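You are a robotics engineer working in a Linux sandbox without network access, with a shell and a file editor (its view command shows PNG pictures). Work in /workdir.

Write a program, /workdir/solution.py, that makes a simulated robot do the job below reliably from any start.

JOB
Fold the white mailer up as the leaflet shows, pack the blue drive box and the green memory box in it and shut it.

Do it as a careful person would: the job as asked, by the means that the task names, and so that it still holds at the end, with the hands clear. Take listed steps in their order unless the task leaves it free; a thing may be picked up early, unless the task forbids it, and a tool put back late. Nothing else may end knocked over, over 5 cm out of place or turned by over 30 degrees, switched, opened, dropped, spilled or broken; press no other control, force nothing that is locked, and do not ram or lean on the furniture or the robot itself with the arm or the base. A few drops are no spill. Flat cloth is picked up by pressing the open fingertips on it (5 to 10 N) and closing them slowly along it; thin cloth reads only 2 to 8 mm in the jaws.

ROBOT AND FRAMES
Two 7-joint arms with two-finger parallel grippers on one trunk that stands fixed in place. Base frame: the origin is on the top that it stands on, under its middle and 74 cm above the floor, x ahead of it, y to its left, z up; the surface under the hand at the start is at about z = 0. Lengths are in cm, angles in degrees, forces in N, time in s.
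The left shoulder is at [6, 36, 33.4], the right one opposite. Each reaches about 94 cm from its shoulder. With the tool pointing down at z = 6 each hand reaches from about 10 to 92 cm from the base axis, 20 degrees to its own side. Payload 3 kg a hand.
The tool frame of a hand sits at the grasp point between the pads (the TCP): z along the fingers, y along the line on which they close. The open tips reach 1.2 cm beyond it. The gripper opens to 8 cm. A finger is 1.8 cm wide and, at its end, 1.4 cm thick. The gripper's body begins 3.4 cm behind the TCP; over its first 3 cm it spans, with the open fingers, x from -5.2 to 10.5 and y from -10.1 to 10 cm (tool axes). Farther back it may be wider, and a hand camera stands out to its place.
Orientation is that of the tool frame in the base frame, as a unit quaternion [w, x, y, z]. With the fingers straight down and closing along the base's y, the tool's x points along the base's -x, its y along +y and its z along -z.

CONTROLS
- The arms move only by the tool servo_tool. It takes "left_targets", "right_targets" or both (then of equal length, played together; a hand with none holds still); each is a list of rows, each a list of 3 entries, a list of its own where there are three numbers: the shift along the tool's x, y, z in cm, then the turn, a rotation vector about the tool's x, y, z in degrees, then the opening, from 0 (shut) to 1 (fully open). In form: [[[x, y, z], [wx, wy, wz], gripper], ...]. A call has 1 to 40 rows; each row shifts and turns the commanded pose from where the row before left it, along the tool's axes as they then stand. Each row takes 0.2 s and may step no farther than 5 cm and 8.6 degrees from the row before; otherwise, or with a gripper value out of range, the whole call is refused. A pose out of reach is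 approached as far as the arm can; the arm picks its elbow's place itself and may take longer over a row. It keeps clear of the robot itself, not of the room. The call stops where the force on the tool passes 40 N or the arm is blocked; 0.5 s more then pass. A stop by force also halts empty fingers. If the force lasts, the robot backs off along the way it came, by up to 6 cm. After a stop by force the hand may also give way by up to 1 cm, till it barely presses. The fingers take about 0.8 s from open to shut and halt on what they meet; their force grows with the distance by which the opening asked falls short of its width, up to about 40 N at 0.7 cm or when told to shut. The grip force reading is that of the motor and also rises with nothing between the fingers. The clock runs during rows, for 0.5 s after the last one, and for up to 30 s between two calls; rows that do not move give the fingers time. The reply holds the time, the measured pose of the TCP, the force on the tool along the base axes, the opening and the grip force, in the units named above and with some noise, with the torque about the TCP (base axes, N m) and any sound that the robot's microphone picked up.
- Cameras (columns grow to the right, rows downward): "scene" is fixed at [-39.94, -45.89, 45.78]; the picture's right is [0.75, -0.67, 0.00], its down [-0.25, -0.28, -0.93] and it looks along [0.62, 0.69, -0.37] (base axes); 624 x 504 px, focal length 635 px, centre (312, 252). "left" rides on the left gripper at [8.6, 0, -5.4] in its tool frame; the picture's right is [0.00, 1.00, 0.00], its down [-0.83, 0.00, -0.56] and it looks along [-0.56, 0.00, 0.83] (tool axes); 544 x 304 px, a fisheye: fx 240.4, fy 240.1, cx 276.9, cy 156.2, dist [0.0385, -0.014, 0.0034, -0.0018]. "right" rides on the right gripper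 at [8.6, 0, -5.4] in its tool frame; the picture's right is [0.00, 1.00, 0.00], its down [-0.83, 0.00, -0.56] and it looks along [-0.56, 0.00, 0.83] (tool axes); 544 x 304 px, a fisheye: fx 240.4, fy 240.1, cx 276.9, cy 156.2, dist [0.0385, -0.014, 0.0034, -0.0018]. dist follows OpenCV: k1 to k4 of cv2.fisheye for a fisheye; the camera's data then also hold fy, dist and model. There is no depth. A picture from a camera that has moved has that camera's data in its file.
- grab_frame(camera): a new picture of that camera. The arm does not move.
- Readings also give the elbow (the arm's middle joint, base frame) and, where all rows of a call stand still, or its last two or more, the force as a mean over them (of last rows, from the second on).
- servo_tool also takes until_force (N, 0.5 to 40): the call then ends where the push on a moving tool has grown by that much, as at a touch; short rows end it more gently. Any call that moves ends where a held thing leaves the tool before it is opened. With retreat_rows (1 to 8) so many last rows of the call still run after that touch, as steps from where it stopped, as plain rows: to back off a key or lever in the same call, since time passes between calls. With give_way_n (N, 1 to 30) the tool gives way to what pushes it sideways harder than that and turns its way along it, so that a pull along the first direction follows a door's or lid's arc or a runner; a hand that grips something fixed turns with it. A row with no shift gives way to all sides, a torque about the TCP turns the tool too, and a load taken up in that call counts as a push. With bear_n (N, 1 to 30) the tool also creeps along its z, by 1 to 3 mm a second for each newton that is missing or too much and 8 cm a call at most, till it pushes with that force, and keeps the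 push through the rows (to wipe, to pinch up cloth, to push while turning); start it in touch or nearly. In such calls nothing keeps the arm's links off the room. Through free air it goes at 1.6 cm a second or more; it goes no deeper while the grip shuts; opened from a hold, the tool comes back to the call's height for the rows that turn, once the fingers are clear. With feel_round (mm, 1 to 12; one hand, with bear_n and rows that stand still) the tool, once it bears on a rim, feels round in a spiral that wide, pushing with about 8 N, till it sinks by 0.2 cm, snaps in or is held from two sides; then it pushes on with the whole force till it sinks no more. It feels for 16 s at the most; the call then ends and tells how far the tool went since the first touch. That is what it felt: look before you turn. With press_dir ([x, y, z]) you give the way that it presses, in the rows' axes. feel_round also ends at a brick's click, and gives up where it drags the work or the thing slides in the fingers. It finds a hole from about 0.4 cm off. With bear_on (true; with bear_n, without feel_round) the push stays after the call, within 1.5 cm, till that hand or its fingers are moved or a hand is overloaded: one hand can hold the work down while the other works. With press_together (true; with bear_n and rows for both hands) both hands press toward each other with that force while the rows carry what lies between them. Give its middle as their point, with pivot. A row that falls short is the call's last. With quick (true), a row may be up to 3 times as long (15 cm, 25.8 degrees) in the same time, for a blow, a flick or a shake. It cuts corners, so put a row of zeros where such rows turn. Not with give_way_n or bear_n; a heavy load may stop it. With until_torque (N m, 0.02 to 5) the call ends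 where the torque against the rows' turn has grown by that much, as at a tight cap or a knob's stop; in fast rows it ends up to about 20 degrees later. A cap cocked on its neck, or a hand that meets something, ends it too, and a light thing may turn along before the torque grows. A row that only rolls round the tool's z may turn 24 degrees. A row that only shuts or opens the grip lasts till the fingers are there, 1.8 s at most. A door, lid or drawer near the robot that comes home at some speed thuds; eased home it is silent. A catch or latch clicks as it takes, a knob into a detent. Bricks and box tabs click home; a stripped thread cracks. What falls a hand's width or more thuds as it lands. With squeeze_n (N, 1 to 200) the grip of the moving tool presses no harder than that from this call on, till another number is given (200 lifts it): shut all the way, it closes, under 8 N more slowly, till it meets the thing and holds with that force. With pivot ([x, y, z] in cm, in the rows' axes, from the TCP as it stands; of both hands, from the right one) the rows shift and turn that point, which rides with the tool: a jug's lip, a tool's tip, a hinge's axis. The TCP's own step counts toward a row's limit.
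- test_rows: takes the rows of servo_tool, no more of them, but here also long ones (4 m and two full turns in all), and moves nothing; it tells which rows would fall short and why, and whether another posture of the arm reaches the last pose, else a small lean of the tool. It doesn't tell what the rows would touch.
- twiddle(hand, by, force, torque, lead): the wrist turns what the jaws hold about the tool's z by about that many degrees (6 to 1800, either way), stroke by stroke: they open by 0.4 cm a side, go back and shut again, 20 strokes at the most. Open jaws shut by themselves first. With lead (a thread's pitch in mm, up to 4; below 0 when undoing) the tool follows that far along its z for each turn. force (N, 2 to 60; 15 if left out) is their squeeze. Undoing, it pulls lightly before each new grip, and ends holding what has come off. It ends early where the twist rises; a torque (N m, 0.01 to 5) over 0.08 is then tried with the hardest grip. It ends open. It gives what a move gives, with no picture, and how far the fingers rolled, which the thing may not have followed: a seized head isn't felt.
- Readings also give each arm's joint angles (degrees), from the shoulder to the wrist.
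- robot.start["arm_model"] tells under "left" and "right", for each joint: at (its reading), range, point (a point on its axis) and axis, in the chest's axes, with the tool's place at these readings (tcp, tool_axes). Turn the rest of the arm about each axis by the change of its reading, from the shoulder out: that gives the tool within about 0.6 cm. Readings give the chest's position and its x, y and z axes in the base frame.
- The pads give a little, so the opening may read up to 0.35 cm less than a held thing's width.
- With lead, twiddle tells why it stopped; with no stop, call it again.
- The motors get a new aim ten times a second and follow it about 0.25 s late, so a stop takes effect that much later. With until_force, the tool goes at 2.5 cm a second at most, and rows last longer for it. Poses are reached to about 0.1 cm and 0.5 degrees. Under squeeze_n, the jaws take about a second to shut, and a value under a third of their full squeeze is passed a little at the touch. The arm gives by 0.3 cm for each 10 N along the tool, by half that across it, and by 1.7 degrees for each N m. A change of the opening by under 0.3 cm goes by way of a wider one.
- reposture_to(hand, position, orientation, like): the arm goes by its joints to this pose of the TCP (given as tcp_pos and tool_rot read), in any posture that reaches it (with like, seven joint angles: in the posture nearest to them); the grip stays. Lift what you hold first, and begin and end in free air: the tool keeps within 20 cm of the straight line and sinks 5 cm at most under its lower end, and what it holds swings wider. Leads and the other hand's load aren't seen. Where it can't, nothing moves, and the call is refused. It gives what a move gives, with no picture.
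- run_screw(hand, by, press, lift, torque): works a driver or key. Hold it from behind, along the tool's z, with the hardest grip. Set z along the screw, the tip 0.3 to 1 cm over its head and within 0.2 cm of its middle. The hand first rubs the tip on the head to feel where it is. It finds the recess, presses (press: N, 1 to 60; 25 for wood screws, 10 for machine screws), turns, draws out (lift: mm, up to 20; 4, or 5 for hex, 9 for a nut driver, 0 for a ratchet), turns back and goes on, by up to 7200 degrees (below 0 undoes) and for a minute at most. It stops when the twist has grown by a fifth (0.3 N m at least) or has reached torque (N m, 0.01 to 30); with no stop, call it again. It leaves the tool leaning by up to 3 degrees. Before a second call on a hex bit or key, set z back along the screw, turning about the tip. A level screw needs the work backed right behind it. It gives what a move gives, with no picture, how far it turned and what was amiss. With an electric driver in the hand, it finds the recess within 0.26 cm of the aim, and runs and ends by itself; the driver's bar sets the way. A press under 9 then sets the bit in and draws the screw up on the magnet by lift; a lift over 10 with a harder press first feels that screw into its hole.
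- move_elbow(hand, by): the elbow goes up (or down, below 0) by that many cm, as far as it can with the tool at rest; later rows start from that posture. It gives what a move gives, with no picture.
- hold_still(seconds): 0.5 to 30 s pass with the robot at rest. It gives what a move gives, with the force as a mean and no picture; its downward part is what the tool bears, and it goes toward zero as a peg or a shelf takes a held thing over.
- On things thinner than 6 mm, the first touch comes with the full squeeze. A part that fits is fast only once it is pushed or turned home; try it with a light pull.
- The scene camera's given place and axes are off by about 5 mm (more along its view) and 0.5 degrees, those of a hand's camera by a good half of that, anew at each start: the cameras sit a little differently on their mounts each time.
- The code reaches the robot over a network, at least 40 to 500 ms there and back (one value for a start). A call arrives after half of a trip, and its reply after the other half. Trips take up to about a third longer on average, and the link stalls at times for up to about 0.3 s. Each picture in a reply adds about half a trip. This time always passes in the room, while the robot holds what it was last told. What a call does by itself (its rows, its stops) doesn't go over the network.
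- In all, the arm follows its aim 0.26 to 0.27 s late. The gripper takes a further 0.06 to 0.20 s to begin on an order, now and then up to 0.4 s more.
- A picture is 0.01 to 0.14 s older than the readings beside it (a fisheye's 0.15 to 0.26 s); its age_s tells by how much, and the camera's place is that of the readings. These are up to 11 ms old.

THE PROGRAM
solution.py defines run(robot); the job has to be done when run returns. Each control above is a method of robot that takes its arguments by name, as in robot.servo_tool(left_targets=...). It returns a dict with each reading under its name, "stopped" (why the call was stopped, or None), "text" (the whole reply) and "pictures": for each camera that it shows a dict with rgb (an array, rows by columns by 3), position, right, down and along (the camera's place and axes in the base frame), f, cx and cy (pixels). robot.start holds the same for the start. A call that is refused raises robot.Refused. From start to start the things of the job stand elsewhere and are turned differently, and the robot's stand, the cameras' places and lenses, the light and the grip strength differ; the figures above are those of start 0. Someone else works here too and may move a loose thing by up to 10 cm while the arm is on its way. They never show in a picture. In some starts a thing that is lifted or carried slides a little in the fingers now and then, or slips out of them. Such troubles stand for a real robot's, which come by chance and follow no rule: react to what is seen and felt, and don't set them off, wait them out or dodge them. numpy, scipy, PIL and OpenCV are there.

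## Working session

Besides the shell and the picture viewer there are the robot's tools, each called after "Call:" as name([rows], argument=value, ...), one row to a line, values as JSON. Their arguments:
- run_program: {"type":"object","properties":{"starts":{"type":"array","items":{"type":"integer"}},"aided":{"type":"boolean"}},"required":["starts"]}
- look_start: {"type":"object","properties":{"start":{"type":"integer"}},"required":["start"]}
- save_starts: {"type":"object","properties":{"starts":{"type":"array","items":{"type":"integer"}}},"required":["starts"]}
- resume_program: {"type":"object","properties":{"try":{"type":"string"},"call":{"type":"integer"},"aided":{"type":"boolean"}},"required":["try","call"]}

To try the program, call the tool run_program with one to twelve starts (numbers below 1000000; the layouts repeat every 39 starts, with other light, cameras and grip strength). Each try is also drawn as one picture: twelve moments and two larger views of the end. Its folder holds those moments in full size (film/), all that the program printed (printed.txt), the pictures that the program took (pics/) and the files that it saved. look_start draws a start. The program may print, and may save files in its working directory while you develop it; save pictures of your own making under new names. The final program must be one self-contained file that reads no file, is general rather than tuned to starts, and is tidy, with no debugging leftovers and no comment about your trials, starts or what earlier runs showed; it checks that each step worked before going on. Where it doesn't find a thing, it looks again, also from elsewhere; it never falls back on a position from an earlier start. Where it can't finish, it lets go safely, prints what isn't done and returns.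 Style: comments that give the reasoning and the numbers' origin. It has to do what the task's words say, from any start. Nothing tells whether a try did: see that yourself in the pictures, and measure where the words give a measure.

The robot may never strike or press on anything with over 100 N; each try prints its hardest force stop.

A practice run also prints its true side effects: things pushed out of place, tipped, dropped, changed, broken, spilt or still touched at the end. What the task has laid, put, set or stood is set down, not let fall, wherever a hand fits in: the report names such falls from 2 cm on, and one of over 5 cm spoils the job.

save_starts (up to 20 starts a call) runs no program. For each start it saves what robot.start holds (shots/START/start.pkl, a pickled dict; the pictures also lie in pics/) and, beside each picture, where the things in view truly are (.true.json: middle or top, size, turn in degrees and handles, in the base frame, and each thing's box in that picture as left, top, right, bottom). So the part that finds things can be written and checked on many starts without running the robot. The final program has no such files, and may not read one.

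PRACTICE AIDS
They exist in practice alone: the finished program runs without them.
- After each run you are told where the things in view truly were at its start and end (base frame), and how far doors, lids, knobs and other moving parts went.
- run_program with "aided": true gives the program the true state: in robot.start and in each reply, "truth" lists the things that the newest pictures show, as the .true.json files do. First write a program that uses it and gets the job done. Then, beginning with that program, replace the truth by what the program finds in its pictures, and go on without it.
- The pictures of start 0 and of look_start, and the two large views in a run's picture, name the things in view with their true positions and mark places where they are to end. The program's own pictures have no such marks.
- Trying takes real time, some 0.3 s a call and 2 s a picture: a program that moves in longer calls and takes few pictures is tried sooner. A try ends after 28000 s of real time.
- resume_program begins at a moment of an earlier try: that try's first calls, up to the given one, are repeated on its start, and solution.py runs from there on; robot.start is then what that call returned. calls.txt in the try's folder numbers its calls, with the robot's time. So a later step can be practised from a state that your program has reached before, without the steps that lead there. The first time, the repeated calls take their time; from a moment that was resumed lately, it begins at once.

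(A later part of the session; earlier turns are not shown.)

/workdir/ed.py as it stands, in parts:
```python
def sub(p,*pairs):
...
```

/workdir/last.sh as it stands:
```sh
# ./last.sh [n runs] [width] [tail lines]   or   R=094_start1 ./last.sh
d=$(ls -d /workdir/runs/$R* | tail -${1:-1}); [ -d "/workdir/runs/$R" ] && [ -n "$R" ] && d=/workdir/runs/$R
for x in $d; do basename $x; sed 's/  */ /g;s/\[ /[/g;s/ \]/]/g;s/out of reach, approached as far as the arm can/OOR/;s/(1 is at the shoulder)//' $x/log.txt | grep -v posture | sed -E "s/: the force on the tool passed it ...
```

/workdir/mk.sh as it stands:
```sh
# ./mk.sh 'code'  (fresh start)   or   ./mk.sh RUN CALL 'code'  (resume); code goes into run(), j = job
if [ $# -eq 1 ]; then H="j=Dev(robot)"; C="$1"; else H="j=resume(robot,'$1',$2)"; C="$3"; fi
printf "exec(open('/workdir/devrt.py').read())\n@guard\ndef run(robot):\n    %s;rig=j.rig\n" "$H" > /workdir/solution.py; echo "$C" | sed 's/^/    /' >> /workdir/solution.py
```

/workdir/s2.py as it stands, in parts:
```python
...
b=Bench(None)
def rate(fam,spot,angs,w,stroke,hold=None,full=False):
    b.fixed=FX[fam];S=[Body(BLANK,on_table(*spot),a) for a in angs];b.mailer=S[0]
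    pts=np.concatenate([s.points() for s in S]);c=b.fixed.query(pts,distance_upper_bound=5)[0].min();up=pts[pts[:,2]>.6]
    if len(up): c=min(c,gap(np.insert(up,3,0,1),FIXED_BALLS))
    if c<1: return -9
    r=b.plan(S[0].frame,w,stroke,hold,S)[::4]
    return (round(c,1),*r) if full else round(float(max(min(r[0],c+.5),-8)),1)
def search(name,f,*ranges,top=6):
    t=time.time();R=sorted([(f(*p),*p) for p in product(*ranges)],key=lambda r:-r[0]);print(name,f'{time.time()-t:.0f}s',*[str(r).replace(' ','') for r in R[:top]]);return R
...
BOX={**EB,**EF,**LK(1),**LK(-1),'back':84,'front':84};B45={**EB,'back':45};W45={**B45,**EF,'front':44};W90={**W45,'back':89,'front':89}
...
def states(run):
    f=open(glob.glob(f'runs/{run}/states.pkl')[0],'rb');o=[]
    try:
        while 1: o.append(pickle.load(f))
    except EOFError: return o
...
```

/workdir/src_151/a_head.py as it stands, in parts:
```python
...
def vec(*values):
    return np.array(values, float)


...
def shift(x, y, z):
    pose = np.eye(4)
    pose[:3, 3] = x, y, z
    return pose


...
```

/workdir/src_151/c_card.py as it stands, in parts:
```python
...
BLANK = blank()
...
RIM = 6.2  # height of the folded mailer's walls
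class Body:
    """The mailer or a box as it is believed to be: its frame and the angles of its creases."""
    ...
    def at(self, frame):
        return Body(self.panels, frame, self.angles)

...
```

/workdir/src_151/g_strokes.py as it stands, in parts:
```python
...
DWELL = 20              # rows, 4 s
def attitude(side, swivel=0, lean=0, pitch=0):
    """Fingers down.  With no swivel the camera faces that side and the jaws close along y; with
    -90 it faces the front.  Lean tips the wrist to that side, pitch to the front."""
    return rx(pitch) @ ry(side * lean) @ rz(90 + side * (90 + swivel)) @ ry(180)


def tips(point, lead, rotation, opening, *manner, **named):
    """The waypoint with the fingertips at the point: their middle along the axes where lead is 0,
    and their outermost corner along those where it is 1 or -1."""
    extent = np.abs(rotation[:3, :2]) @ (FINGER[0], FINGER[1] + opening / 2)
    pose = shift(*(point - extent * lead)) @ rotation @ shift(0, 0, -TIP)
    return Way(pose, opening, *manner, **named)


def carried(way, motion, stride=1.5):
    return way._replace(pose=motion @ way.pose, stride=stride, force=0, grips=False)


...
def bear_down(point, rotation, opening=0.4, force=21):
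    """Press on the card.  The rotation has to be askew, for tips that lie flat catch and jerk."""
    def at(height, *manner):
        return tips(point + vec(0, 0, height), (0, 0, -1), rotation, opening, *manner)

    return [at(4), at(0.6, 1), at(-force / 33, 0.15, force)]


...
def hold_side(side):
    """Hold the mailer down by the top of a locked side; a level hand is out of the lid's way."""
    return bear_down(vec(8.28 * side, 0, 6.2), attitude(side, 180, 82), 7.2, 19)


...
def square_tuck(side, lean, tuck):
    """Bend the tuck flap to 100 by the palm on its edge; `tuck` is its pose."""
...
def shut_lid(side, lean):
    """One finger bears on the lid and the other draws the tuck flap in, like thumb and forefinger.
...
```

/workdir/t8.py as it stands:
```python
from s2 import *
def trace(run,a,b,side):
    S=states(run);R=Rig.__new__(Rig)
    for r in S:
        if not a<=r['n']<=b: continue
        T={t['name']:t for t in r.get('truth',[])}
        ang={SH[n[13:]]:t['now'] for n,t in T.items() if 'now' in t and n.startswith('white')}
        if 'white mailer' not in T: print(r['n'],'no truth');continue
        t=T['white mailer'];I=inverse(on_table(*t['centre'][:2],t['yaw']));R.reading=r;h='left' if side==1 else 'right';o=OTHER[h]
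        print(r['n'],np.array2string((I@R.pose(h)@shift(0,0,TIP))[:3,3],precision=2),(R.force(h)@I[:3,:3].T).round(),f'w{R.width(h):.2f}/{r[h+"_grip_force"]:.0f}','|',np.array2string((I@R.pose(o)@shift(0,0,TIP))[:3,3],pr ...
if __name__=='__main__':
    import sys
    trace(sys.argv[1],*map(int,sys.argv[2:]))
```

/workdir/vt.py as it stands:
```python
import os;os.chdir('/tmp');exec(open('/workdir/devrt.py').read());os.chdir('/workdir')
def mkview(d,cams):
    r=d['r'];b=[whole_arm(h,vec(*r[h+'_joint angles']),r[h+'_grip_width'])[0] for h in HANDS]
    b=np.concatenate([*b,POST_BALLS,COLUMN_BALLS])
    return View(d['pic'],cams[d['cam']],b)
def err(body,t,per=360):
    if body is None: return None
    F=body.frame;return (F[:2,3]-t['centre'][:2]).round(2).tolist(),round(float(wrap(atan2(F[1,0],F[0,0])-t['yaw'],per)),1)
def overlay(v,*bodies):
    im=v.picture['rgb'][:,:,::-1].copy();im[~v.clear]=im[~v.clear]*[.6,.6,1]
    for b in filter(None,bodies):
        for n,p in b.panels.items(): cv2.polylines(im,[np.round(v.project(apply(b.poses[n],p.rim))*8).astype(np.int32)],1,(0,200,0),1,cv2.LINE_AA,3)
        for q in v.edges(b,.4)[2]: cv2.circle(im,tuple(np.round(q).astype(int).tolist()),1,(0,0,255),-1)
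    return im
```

View /tmp/end_hand.png

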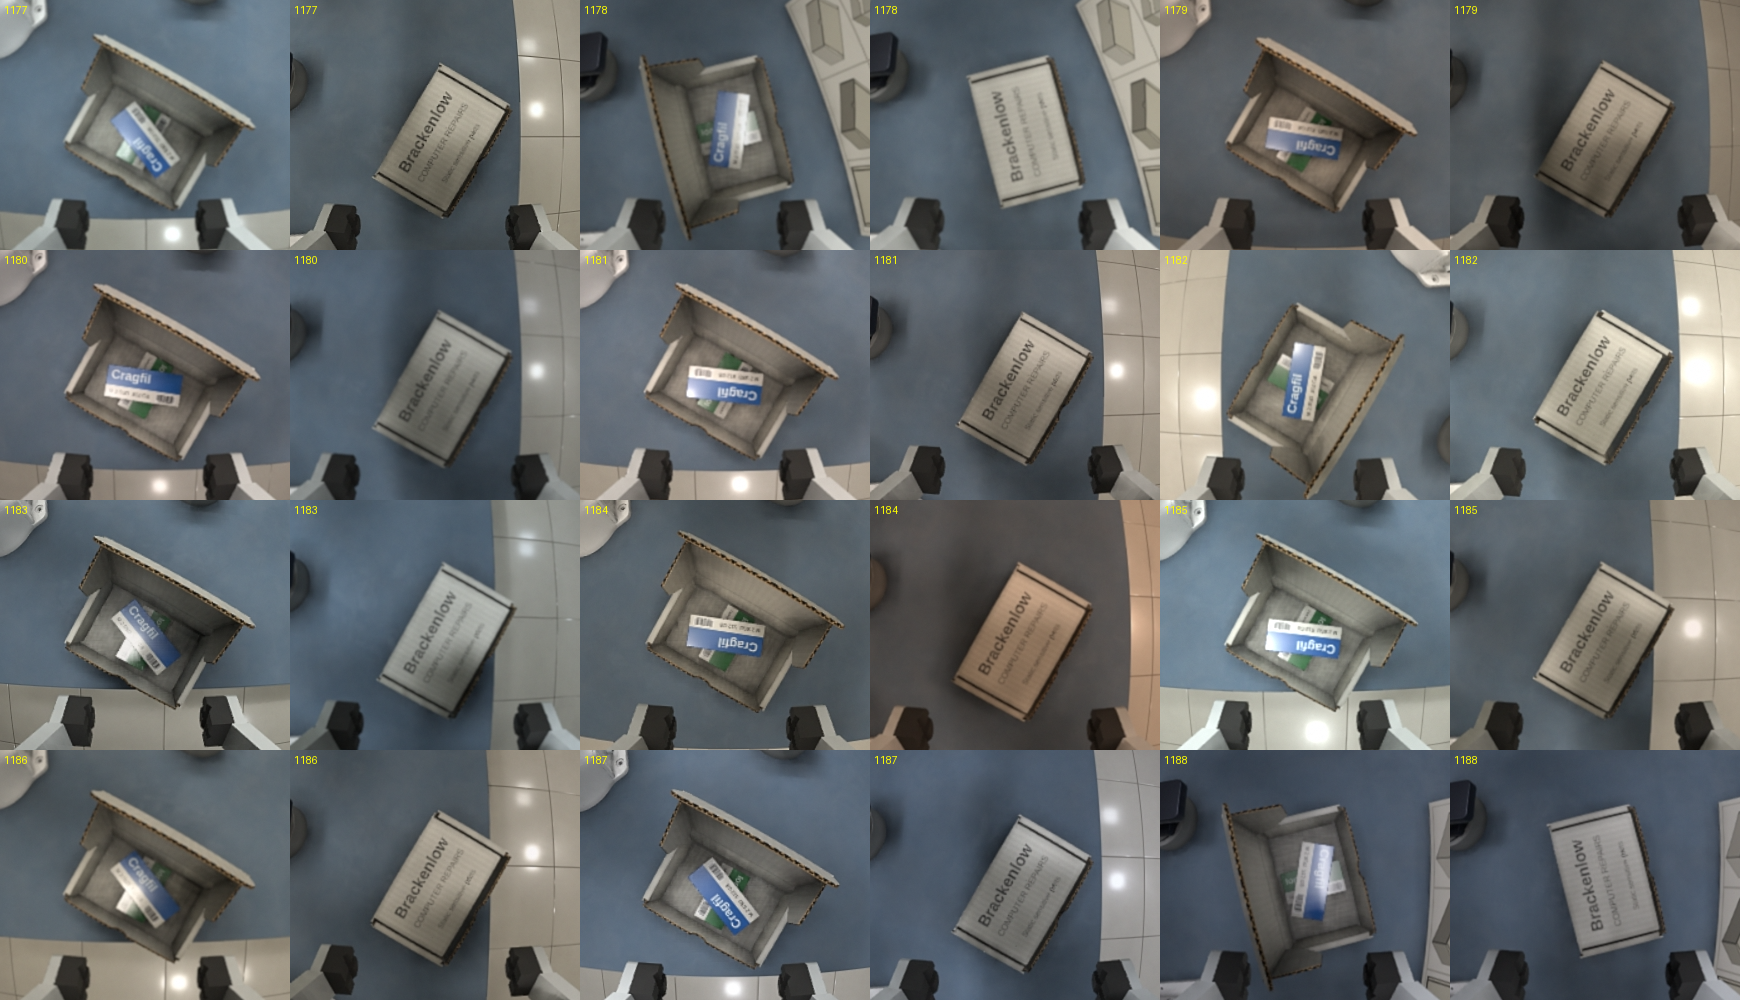

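View /workdir/runs/151_start1180/film.png

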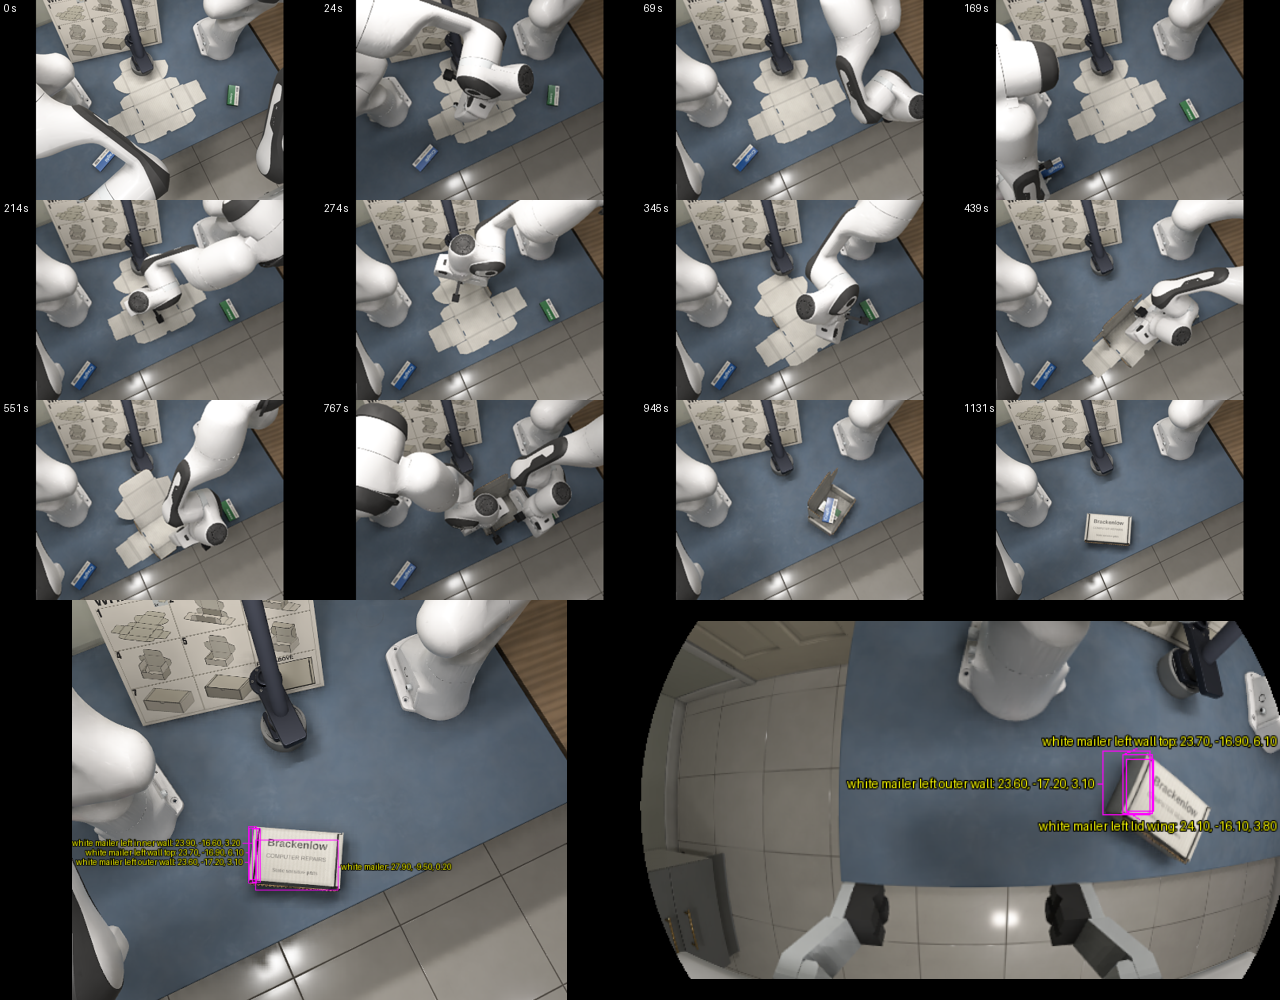

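```bash
cd /workdir && grep -h "^END" runs/1[345][0-9]_*/log.txt | python3 -c "
import sys,re,collections
c=collections.Counter();b=collections.Counter()
for l in sys.stdin:
    m=re.search(r'B\d+>(\d+) L\d+>(\d+).*rt(\d+) lt(\d+)',l)
    if m and int(m[2])>80: c[min(int(m[3]),int(m[4]))]+=1;b[int(m[1])]+=1
print(sorted(c.items()));print(sorted(b.items()))"
cat > t12.py <<'EOF'
from s2 import *
import sys
for run in sys.argv[1:]:
    o=[];last=None
    for r in states(run):
        T={t['name']:t.get('now') for t in r.get('truth',[])}
        v=T.get('white mailer left wall top'),T.get('white mailer right wall top')
        if None in v or v[1]<70: continue
        v=tuple(round(x) for x in v)
        if v[0]<70: v=(0,v[1])
        if v!=last: o.append('%d:%d/%d'%(r['n'],*v));last=v
    print(run,*o)
EOF
python3 t12.py 147_start1163 147_start1155 147_start1157 150_start1168 150_start1174
```

```text
[(80, 1), (81, 2), (82, 2), (83, 2), (84, 7), (85, 20), (86, 27), (87, 4), (88, 18), (89, 7)]
[(84, 1), (85, 5), (86, 2), (87, 3), (88, 1), (89, 1), (90, 1), (91, 76)]
147_start1163 203:0/80 204:0/98 205:0/71 210:0/70 212:0/88 213:0/93 214:0/90 215:0/80 218:0/72 219:0/79 221:0/80 226:0/81 264:83/81 265:86/81 266:70/81 268:77/81 269:80/81 270:82/81 350:82/83 363:82/86 364:82/88 365:81/89 367:81/90 369:81/89
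147_start1155 164:0/83 165:0/98 166:0/71 167:0/74 168:0/80 169:0/84 170:0/90 171:0/88 210:81/88 211:90/88 212:70/88 213:71/88 214:81/88 216:85/88 217:84/88 263:83/88 310:82/88
147_start1157 183:0/82 184:0/97 185:0/70 187:0/81 190:0/82 191:0/90 192:0/89 207:0/88 229:82/88 230:89/88 231:70/88 233:73/88 234:75/88 235:85/88 236:86/88 285:86/87 339:87/87 340:88/87 341:89/87 344:88/87 353:89/87 355:90/87 358:89/87
150_start1168 175:0/81 176:0/98 177:0/71 178:0/76 179:0/80 180:0/85 181:0/89 182:0/90 183:0/89 228:79/89 229:90/89 230:70/89 232:80/89 235:85/89 236:84/89 280:84/88 317:84/89 343:83/89
150_start1174 179:0/83 180:0/98 181:0/72 182:0/77 183:0/81 184:0/83 186:0/90 188:0/89 239:84/89 240:90/89 241:0/89 242:70/89 243:80/89 244:82/89 245:87/89 247:86/89 337:88/89 349:89/89 351:90/89 352:90/88 355:89/88
```

```bash
cd /workdir && cat > t13.py <<'EOF'
from s2 import *
import sys,glob,collections
tot=collections.Counter();lo=[];hi=[]
for d in sorted(sum([glob.glob('runs/%s_start*'%r) for r in sys.argv[1:]],[])):
    n=0;ev=[]
    for r in states(d[5:]):
        T={t['name']:t.get('now') for t in r.get('truth',[])}
        c=r['text'].count('click')
        if c:
            side='right' if n<2 else 'left';n+=c
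            ev.append((r['n'],c,T.get('white mailer %s wall top'%side)))
            if n in(2,4) and ev[-1][2]: lo.append(ev[-1][2])
    tot[n]+=1
    if n!=4 or d.endswith('1163'): print(d,ev)
print(tot,np.percentile(lo,[0,2,5,10,25,50,75]))
EOF
python3 t13.py 145 147 150; python3 t8.py 147_start1163 264 272 -1 | cut -c1-170
```

```text
runs/147_start1163 [(223, 2, 80.2), (269, 2, 80.1)]
Counter({4: 36}) [79.6 79.7 80.  80.1 80.5 81.  81.6]
264 [-8.01 -0.52  6.33] [-0. -1.  1.] w4.97/0 | [ 6.1 -5.9  4. ] [ 2.  1. 10.] B0 F83 lbe88 lfe88 lo85 lt83 li11 z0.2 yaw108.0 0 
265 [-7.31 -0.44  2.36] [2. 0. 1.] w4.18/1 | [ 6.  -5.9  4. ] [ 3.  1. 12.] B83 F83 lbe89 lfe89 lo88 lt86 li58 z0.2 yaw108.0 0 
266 [-8.57 -0.46  2.45] [ 3. -1. -0.] w0.89/43 | [ 6.  -5.9  4. ] [0. 1. 8.] B83 F83 lbe90 lfe90 lo90 lt70 li110 z0.2 yaw108.0 0 
267 [-8.56 -0.41  2.29] [ 1. -0.  1.] w1.20/1 | [ 6.  -5.9  4. ] [ 0.  2. 12.] B83 F83 lbe90 lfe90 lo90 lt70 li109 z0.2 yaw108.0 0 
268 [-8.52 -0.51  1.73] [1. 2. 9.] w0.93/9 | [ 6.1 -5.9  4. ] [-0.  1. 10.] B83 F83 lbe90 lfe90 lo90 lt77 li103 z0.2 yaw108.0 0 
269 [-8.51 -0.54  1.65] [-4.  4. 24.] w0.93/9 | [ 6.1 -5.9  4. ] [-1.  1.  9.] B83 F83 lbe90 lfe90 lo90 lt80 li100 z0.2 yaw108.0 2 
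270 [-8.5  -0.53  1.62] [-3.  4. 29.] w1.25/0 | [ 6.  -5.9  4. ] [0. 1. 8.] B83 F83 lbe91 lfe91 lo90 lt82 li97 z0.2 yaw108.0 0 
271 [-8.61 -0.53 10.69] [-0. -0.  0.] w7.98/0 | [ 6.  -5.9  4. ] [ 1.  1. 10.] B0 F83 lbe89 lfe89 lo90 lt82 li97 z0.2 yaw108.0 0 
272 [-8.59 -0.53 10.71] [-1. -0. -0.] w7.98/0 | [ 6.  -5.9  4. ] [-1.  0.  0.] B0 F83 lbe89 lfe89 lo90 lt82 li97 z0.2 yaw108.0 0 
```

```bash
cd /workdir && grep -n "def carry_out" -A32 src/h_bench.py; R=147_start1163 ./last.sh 1 150 | tail -5; python3 - <<'EOF'
from ed import sub
sub('g_strokes','''    return stroke + stroke[-1:] * DWELL + [at(10, 8.5, 6.1, 0.2), at(45, 12, 6.1, 1)]
''','''    stroke += stroke[-1:] * DWELL + [at(10, 8.5, 6.1, 0.2)]
    # The lid has drawn the back wall's ears down, so now the side's tabs go in to their full depth.
    press = bear_down(vec(8.8 * side, 0, RIM), attitude(side, 0, -2), 6.1)
    return stroke + press + [carried(press[0], shift(0, 0, 4))]
''')
EOF
```

```text
127:    def carry_out(self, plan):
128-        def end_hold():
129-            """Gently: a grip opens before it rises, and a press rises with the jaws as they are."""
130-            if plan.hold[-1].opening == 0:
131-                rig.set_jaws(holder, plan.hold[0].opening)
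132-            rig.nudge(holder, (0, 0, 0.8), 0.3)
133-            rig.play(holder, [Way(plan.frame @ plan.hold[0].pose, rig.aim[holder].opening)])
134-
135-        rig, holder = self.rig, OTHER[plan.hand]
136-        self.take_places(plan)
137-        self.in_stroke = plan.hand
138-        if plan.hold:
139-            rig.perform(holder, plan.frame, plan.hold)
140-        rig.perform(plan.hand, plan.frame, plan.stroke, end_hold)
141-        self.in_stroke = None
142-        if plan.hold:
143-            end_hold()
144-            self.retire(holder)
145-
146-    def back_off(self):
147-        """Let go of whatever is held and rise clear of it, the holding hand last."""
148-        for hand in sorted(HANDS, key=lambda hand: hand != self.in_stroke):
149-            if self.rig.pose(hand)[2, 3] < 22:
150-                opening = min(self.rig.width(hand) + 1.5, 8)
151-                self.rig.play(hand, [Way(self.rig.pose(hand), opening)] * 2)
152-                self.rig.nudge(hand, (0, 0, 2), 0.5)
153-                self.rig.nudge(hand, -5 * self.rig.pose(hand)[:3, 2])
154-
155-    # ------------------------------------------------------------ looking
156-
157-    def snap(self, hand):
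158-        balls = np.concatenate([self.rig.balls(hand), self.rig.balls(OTHER[hand]), POST_BALLS, COLUMN_BALLS])
159-        view = View(self.rig.picture(hand), self.cameras[hand], balls)
347 t951 L2.4 see [28. -10.1 61.] rw95 | rt81 ri98 lt82 li97
359 t992 R2.3 see [27.7 -9.8 61.3] T24 | true [0. -0.3 -0.3] rt83 ri96 lt82 li97
377 t1056 R1.7 see [27.6 -10. 60.7] B91 L93 T84 | lt81 li98 T89
382 t1084 see [27.6 -10. 60.6] | lt81 li98 T89
END B91>91 L90>90 T89>89 rt89 lt81
```

```bash
cd /workdir && ./mk.sh 147_start1163 359 '
j.look()
j.shut()
log("END",A(j.spy.ang))
'
```

```text
(no output)
```

Call:
resume_program(try="147_start1163", call=359, aided=true)

```text
start 1163: the program ran to its end; ended at 1071 s after 24 calls; force stops 3, the hardest at 40 N; side effects: none; picture: runs/152_start1163/film.png
truly, at the start (base frame, cm): white mailer middle [19.7, 4.5, 0.2], turned 102.0 degrees; blue drive box middle [15.4, -24.5, 0.8], turned 125.0 degrees; white mailer inside top [19.4, 4.4, 0.3], turned 102.0 degrees; green memory box middle [0.0, 22.0, 0.8], turned -47.0 degrees; white mailer right front ear middle [25.6, 16.8, 0.2], turned to -0.0 degrees (shut 90.0, open 0.0); white mailer left front ear middle [30.0, -4.5, 0.2], turned to -0.0 degrees (shut 90.0, open 0.0)
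truly, at the end (base frame, cm): white mailer middle [24.2, -10.0, 0.2], turned 103.0 degrees; white mailer lid middle [24.2, -10.0, 6.0], turned to 89.6 degrees (shut 90.0, open 0.0); white mailer left wall top middle [26.1, -18.3, 6.1], turned to 89.3 degrees (shut 90.0, open 0.0); white mailer left lid wing middle [25.9, -17.5, 3.8], turned to 88.5 degrees (shut 90.0, open 0.0); white mailer left inner wall middle [26.0, -17.9, 3.2], turned to 90.4 degrees (shut 90.0, open 0.0); white mailer back wall middle [19.0, -11.2, 3.1], turned to 91.2 degrees (shut 90.0, open 0.0); white mailer right wall top middle [22.2, -1.7, 6.1], turned to 87.8 degrees (shut 90.0, open 0.0); white mailer left outer wall middle [26.2, -18.6, 3.1], turned to 89.5 degrees (shut 90.0, open 0.0); white mailer left front ear middle [29.4, -17.5, 3.2], turned to 89.5 degrees (shut 90.0, open 0.0); white mailer tuck flap middle [29.2, -8.8, 3.3], turned to 89.6 degrees (shut 90.0, open 0.0); white mailer front wall middle [29.7, -8.7, 3.1], turned to 83.9 degrees (shut 90.0, open 0.0); white mailer right inner wall middle [22.3, -2.1, 3.2], turned to 91.5 degrees (shut 90.0, open 0.0); white mailer right outer wall middle [22.2, -1.4, 3.1], turned to 89.5 degrees (shut 90.0, open 0.0)
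truly, parts that move: white mailer right front ear turns from 90 (shut) to 0 (open) degrees: -0 at the start, -0 to 142 on the way, 89.4 at the end; white mailer left front ear turns from 90 (shut) to 0 (open) degrees: -0 at the start, -0 to 143.7 on the way, 89.5 at the end; white mailer right outer wall turns from 90 (shut) to 0 (open) degrees: -0 at the start, -0 to 90.5 on the way, 89.5 at the end; white mailer right wall top turns from 90 (shut) to 0 (open) degrees: 0 at the start, 0 to 98 on the way, 87.8 at the end; white mailer right inner wall turns from 90 (shut) to 0 (open) degrees: 0 at the start, 0 to 110.6 on the way, 91.5 at the end; white mailer right back ear turns from 90 (shut) to 0 (open) degrees: 0 at the start, 0 to 142.7 on the way, 89.5 at the end; white mailer front wall turns from 90 (shut) to 0 (open) degrees: 0 at the start, -0.1 to 86.8 on the way, 83.9 at the end; white mailer back wall turns from 90 (shut) to 0 (open) degrees: -0 at the start, -0.1 to 91.3 on the way, 91.2 at the end
```

```bash
cd /workdir && cp good3.py solution.py; ./last.sh 1 170
```

```text
152_start1163
361 t993 see [27.7 -9.8 61.1] | rt83 lt82 ri96
366 t1008 R2.7 see [23.7 -10. 103.7] | true [-0.1 -0.4 0.3] rt83 lt82 ri96 li97
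383 t1071 L2.5 see [24. -10.1 102.7] B92 L94 T84 | T90 L90
END T90 rw94 L90 lw88 rt88 lt89 F84 ri92 ro90 B91 li90 lo90
```

```bash
cd /workdir && cat s2.py | cut -c1-200 | head -30
```

```text
from vt import *
from plan import things
FA=(0,2,3,4,5,8,18,19,20,22,23,26,27,29,35,38)
def leafpts(s):
    t=things(s).get('mailer leaflet')
    if not t: return np.zeros((0,3))
    g=np.array([(x,-9.65+z*.51,z) for x in np.linspace(-21,21,22) for z in np.linspace(0,26.5,15)])
    return apply(on_table(*t['centre'][:2],t['yaw']),g)
LEAF=np.concatenate([leafpts(s) for s in FA]);BACK=np.array([(-5-z*.51,y,z) for y in range(-38,39,2) for z in range(0,27,2)])
FX=dict(A=cKDTree(LEAF),B=cKDTree(BACK),AB=cKDTree(np.r_[LEAF,BACK]))
b=Bench(None)
def rate(fam,spot,angs,w,stroke,hold=None,full=False):
    b.fixed=FX[fam];S=[Body(BLANK,on_table(*spot),a) for a in angs];b.mailer=S[0]
    pts=np.concatenate([s.points() for s in S]);c=b.fixed.query(pts,distance_upper_bound=5)[0].min();up=pts[pts[:,2]>.6]
    if len(up): c=min(c,gap(np.insert(up,3,0,1),FIXED_BALLS))
    if c<1: return -9
    r=b.plan(S[0].frame,w,stroke,hold,S)[::4]
    return (round(c,1),*r) if full else round(float(max(min(r[0],c+.5),-8)),1)
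def search(name,f,*ranges,top=6):
    t=time.time();R=sorted([(f(*p),*p) for p in product(*ranges)],key=lambda r:-r[0]);print(name,f'{time.time()-t:.0f}s',*[str(r).replace(' ','') for r in R[:top]]);return R
EB={('back ear',1):82,('back ear',-1):82};EF={('front ear',1):82,('front ear',-1):82}
def LK(s): return {('outer',s):90,('top',s):90,('inner',s):90}
BOX={**EB,**EF,**LK(1),**LK(-1),'back':84,'front':84};B45={**EB,'back':45};W45={**B45,**EF,'front':44};W90={**W45,'back':89,'front':89}
def ear(fam,spot,s,end,p,hp,hl,hx,st,hy=7.7):
    w='left' if s*sin(spot[2])>0 else 'right'
    return rate(fam,spot,st,w,fold_ear(s,end,0,p),bear_down(vec(-hx*s,hy*end,.3),attitude(-s,0,hl,hp)))
def wall(fam,spot,w,s,end,p0,p1,st): return rate(fam,spot,[{**st,('back' if end>0 else 'front'):a} for a in(10,45,93)],w,fold_wall(s,end,0,p0,p1))
def parts(h,q,o):
    p,u,l=arm_balls(h,vec(*q));hb=hand_balls(p,8);O=whole_arm(OTHER[h],vec(*o),8)[0];f=lambda a,b:round(float(gap(a,b)[0]),1)
    print(p[0,:3,3],'post u/l/h',f(u,POST_BALLS),f(l,POST_BALLS),f(hb,POST_BALLS),'ped',f(l,FIXED_BALLS[-14:]),f(hb,FIXED_BALLS[-14:]),'self',f(l,u[:,:4]),f(hb,u[:,:4]),'other',f(u,O),f(l,O),f(hb,O),'
```

```bash
cd /workdir && cat > t14.py <<'EOF'
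from s2 import *
W={**BOX,('wing',1):90,('wing',-1):90,'tuck':25}
angs=[W,{**W,'lid':50},{**W,'lid':96,'tuck':84}]
tuck=Body(BLANK,np.eye(4),W).poses['tuck']
for fam,spot in(('B',(27.7,-9.8,61.2)),('B',(28,-10,59.5)),('A',(24,-10,104)),('B',(24,-10,104))):
    for lean in(3,12):
        for side in(1,-1):
            w='left' if side>0 else 'right';base=square_tuck(side,lean,tuck)+shut_lid(side,lean)[:-4]
            o=[rate(fam,spot,angs,w,base,hold_side(-side))]
            if o[0]<.5: continue
            for pl in(-2,3,8,12,18):
                p=bear_down(vec(8.6*side,0,RIM),attitude(side,0,pl),6.1)
                o.append(rate(fam,spot,angs,w,base+p+[carried(p[0],shift(0,0,4))],hold_side(-side)))
            print(fam,spot,lean,side,o)
EOF
python3 t14.py
```

```text
B (27.7, -9.8, 61.2) 3 -1 [1.8, -5.1, -5.8, -5.8, -8.0, -1.3]
B (28, -10, 59.5) 3 -1 [2.1, -5.4, -8.0, -6.2, -8.0, -1.2]
A (24, -10, 104) 3 1 [2.7, 2.7, 2.7, 2.7, 2.7, 2.4]
A (24, -10, 104) 12 1 [2.7, 2.7, 2.7, 2.7, 2.7, 2.7]
B (24, -10, 104) 3 1 [2.8, 2.8, 2.8, 2.8, 2.7, 2.4]
B (24, -10, 104) 12 1 [2.8, 2.8, 2.8, 2.8, 2.8, 2.8]
```

```bash
cd /workdir && cat > t14.py <<'EOF'
from s2 import *
W={**BOX,('wing',1):90,('wing',-1):90,'tuck':25}
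angs=[W,{**W,'lid':50},{**W,'lid':96,'tuck':84}]
tuck=Body(BLANK,np.eye(4),W).poses['tuck']
for fam,spot,side in(('B',(27.7,-9.8,61.2),-1),('B',(28,-10,59.5),-1),('A',(24,-10,104),1)):
    w='left' if side>0 else 'right';base=square_tuck(side,3,tuck)+shut_lid(side,3)[:-4]
    for sw in(-90,-60,-40,40,60,90):
        o=[]
        for pl in(3,8,14,25):
            p=[tips((9.3*side,0,RIM+h),(side,0,-1),attitude(side,sw,pl),8) for h in(3,.6,-.6,8)]
            o.append(rate(fam,spot,angs,w,base+p,hold_side(-side)))
        print(fam,spot,sw,o)
EOF
python3 t14.py
```

```text
B (27.7, -9.8, 61.2) -90 [-0.4, -0.4, -5.1, -2.9]
B (27.7, -9.8, 61.2) -60 [-0.4, -0.4, -5.1, -6.0]
B (27.7, -9.8, 61.2) -40 [-0.4, -5.1, -5.1, -8.0]
B (27.7, -9.8, 61.2) 40 [0.1, -5.1, -0.6, 0.5]
B (27.7, -9.8, 61.2) 60 [0.9, -0.3, 0.0, 0.5]
B (27.7, -9.8, 61.2) 90 [1.2, -0.1, -5.1, 0.5]
B (28, -10, 59.5) -90 [-0.7, -0.7, -8.0, -3.1]
B (28, -10, 59.5) -60 [-0.7, -0.7, -5.4, -3.7]
B (28, -10, 59.5) -40 [-0.7, -5.4, -7.9, -0.1]
B (28, -10, 59.5) 40 [0.1, -5.4, -8.0, 0.6]
B (28, -10, 59.5) 60 [1.0, -0.3, -8.0, 0.6]
B (28, -10, 59.5) 90 [1.4, -0.0, -5.4, 0.6]
A (24, -10, 104) -90 [2.7, 2.7, 2.7, 2.6]
A (24, -10, 104) -60 [2.7, 2.7, 2.7, 2.6]
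A (24, -10, 104) -40 [2.7, 2.7, 2.7, 2.6]
A (24, -10, 104) 40 [2.7, 2.7, 2.7, 2.5]
A (24, -10, 104) 60 [2.7, 2.7, 2.7, 1.9]
A (24, -10, 104) 90 [2.7, 2.7, 2.7, 2.5]
```

```bash
cd /workdir && cmp solution.py good3.py && echo SAME; wc solution.py; diff -rq src src_151; ls
```

```text
SAME
  2188  14015 108697 solution.py
Files src/g_strokes.py and src_151/g_strokes.py differ
__pycache__
arms.py
brief.sh
build.sh
cam.py
dev.py
devrt.py
dry.sh
ed.py
endviews.py
final.py
full_dev.py
good1.py
good2.py
good3.py
ksim.py
last.sh
lay.py
mk.sh
model.py
mont.py
packviews.py
pics
plan.py
pv.py
runs
s2.py
search.py
shots
solution.py
src
src_123
src_134
src_139
src_146
src_151
start0
t.py
t10.py
t11.py
t12.py
t13.py
t14.py
t2.py
t3.py
t4.py
t5.py
t6.py
t7.py
t8.py
t9.py
view.py
vt.py
```

```bash
cd /workdir && cp src/g_strokes.py /tmp/g_strokes_press.py && cp src_151/g_strokes.py src/ && cmp solution.py good3.py && echo SAME && grep -nE "open\(|truth|pickle|imwrite|\.save\(|np\.load" solution.py; sed -n 1,60p solution.py; cat endviews.py; cat brief.sh
```

```text
SAME
"""Fold the white mailer, pack the blue and the green box in it and shut it.

Lengths are in cm, angles in degrees, forces in N.  A pose is a 4 x 4 matrix.
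"""
import re
from itertools import islice, product, takewhile
from typing import NamedTuple

import cv2
import numpy as np
from scipy.sparse.csgraph import dijkstra
from scipy.spatial import cKDTree
from scipy.spatial.transform import Rotation

HANDS = ("left", "right")
SIDE = {"left": 1, "right": -1}  # sign of base y on that arm's side
OTHER = {"left": "right", "right": "left"}


class Unfinished(Exception):
    """A step failed and its retries are used up."""


# ---------------------------------------------------------------- geometry

def vec(*values):
    return np.array(values, float)


def cos(angle):
    return np.cos(np.radians(angle))


def sin(angle):
    return np.sin(np.radians(angle))


def atan2(y, x):
    return np.degrees(np.arctan2(y, x))


def acos(value):
    return np.degrees(np.arccos(np.clip(value, -1, 1)))


def wrap(angle, period=360):
    return (angle + period / 2) % period - period / 2


def norm(v):
    return np.sqrt(dot(v, v))


def dot(a, b):
    return np.sum(np.multiply(a, b), axis=-1)


def unit(v):
    return v / (norm(v)[..., None] + 1e-12)

import sys, glob
from PIL import Image, ImageDraw
dirs = sorted(glob.glob('runs/%s_start*' % sys.argv[1]))
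W, H = 290, 250
sheet = Image.new('RGB', (W * 6, H * ((len(dirs) + 2) // 3)))
for i, d in enumerate(dirs):
    pics = sorted(glob.glob(d + '/pics/*.png')); n = [int(p.split('/')[-1][:3]) for p in pics]
    before = max(k for k in range(len(n) - 1) if n[k + 1] - n[k] > 8)
    for j, p in enumerate((pics[before], pics[-1])):
        im = Image.open(p).convert('RGB').crop((130, 20, 420, 270))
        ImageDraw.Draw(im).text((4, 4), d[-4:], fill=(255, 255, 0))
        sheet.paste(im, (W * (2 * (i % 3) + j), H * (i // 3)))
sheet.save('/tmp/end_hand.png')
./last.sh ${1:-4} ${2:-110} | grep -E '^[0-9]+_start|^!|stopped|REFUSED|CRASH|END|OOR|thud' | sed 's/; the commanded.*//;s/stopped in row [0-9]* //;s/ hand//' | uniq
```

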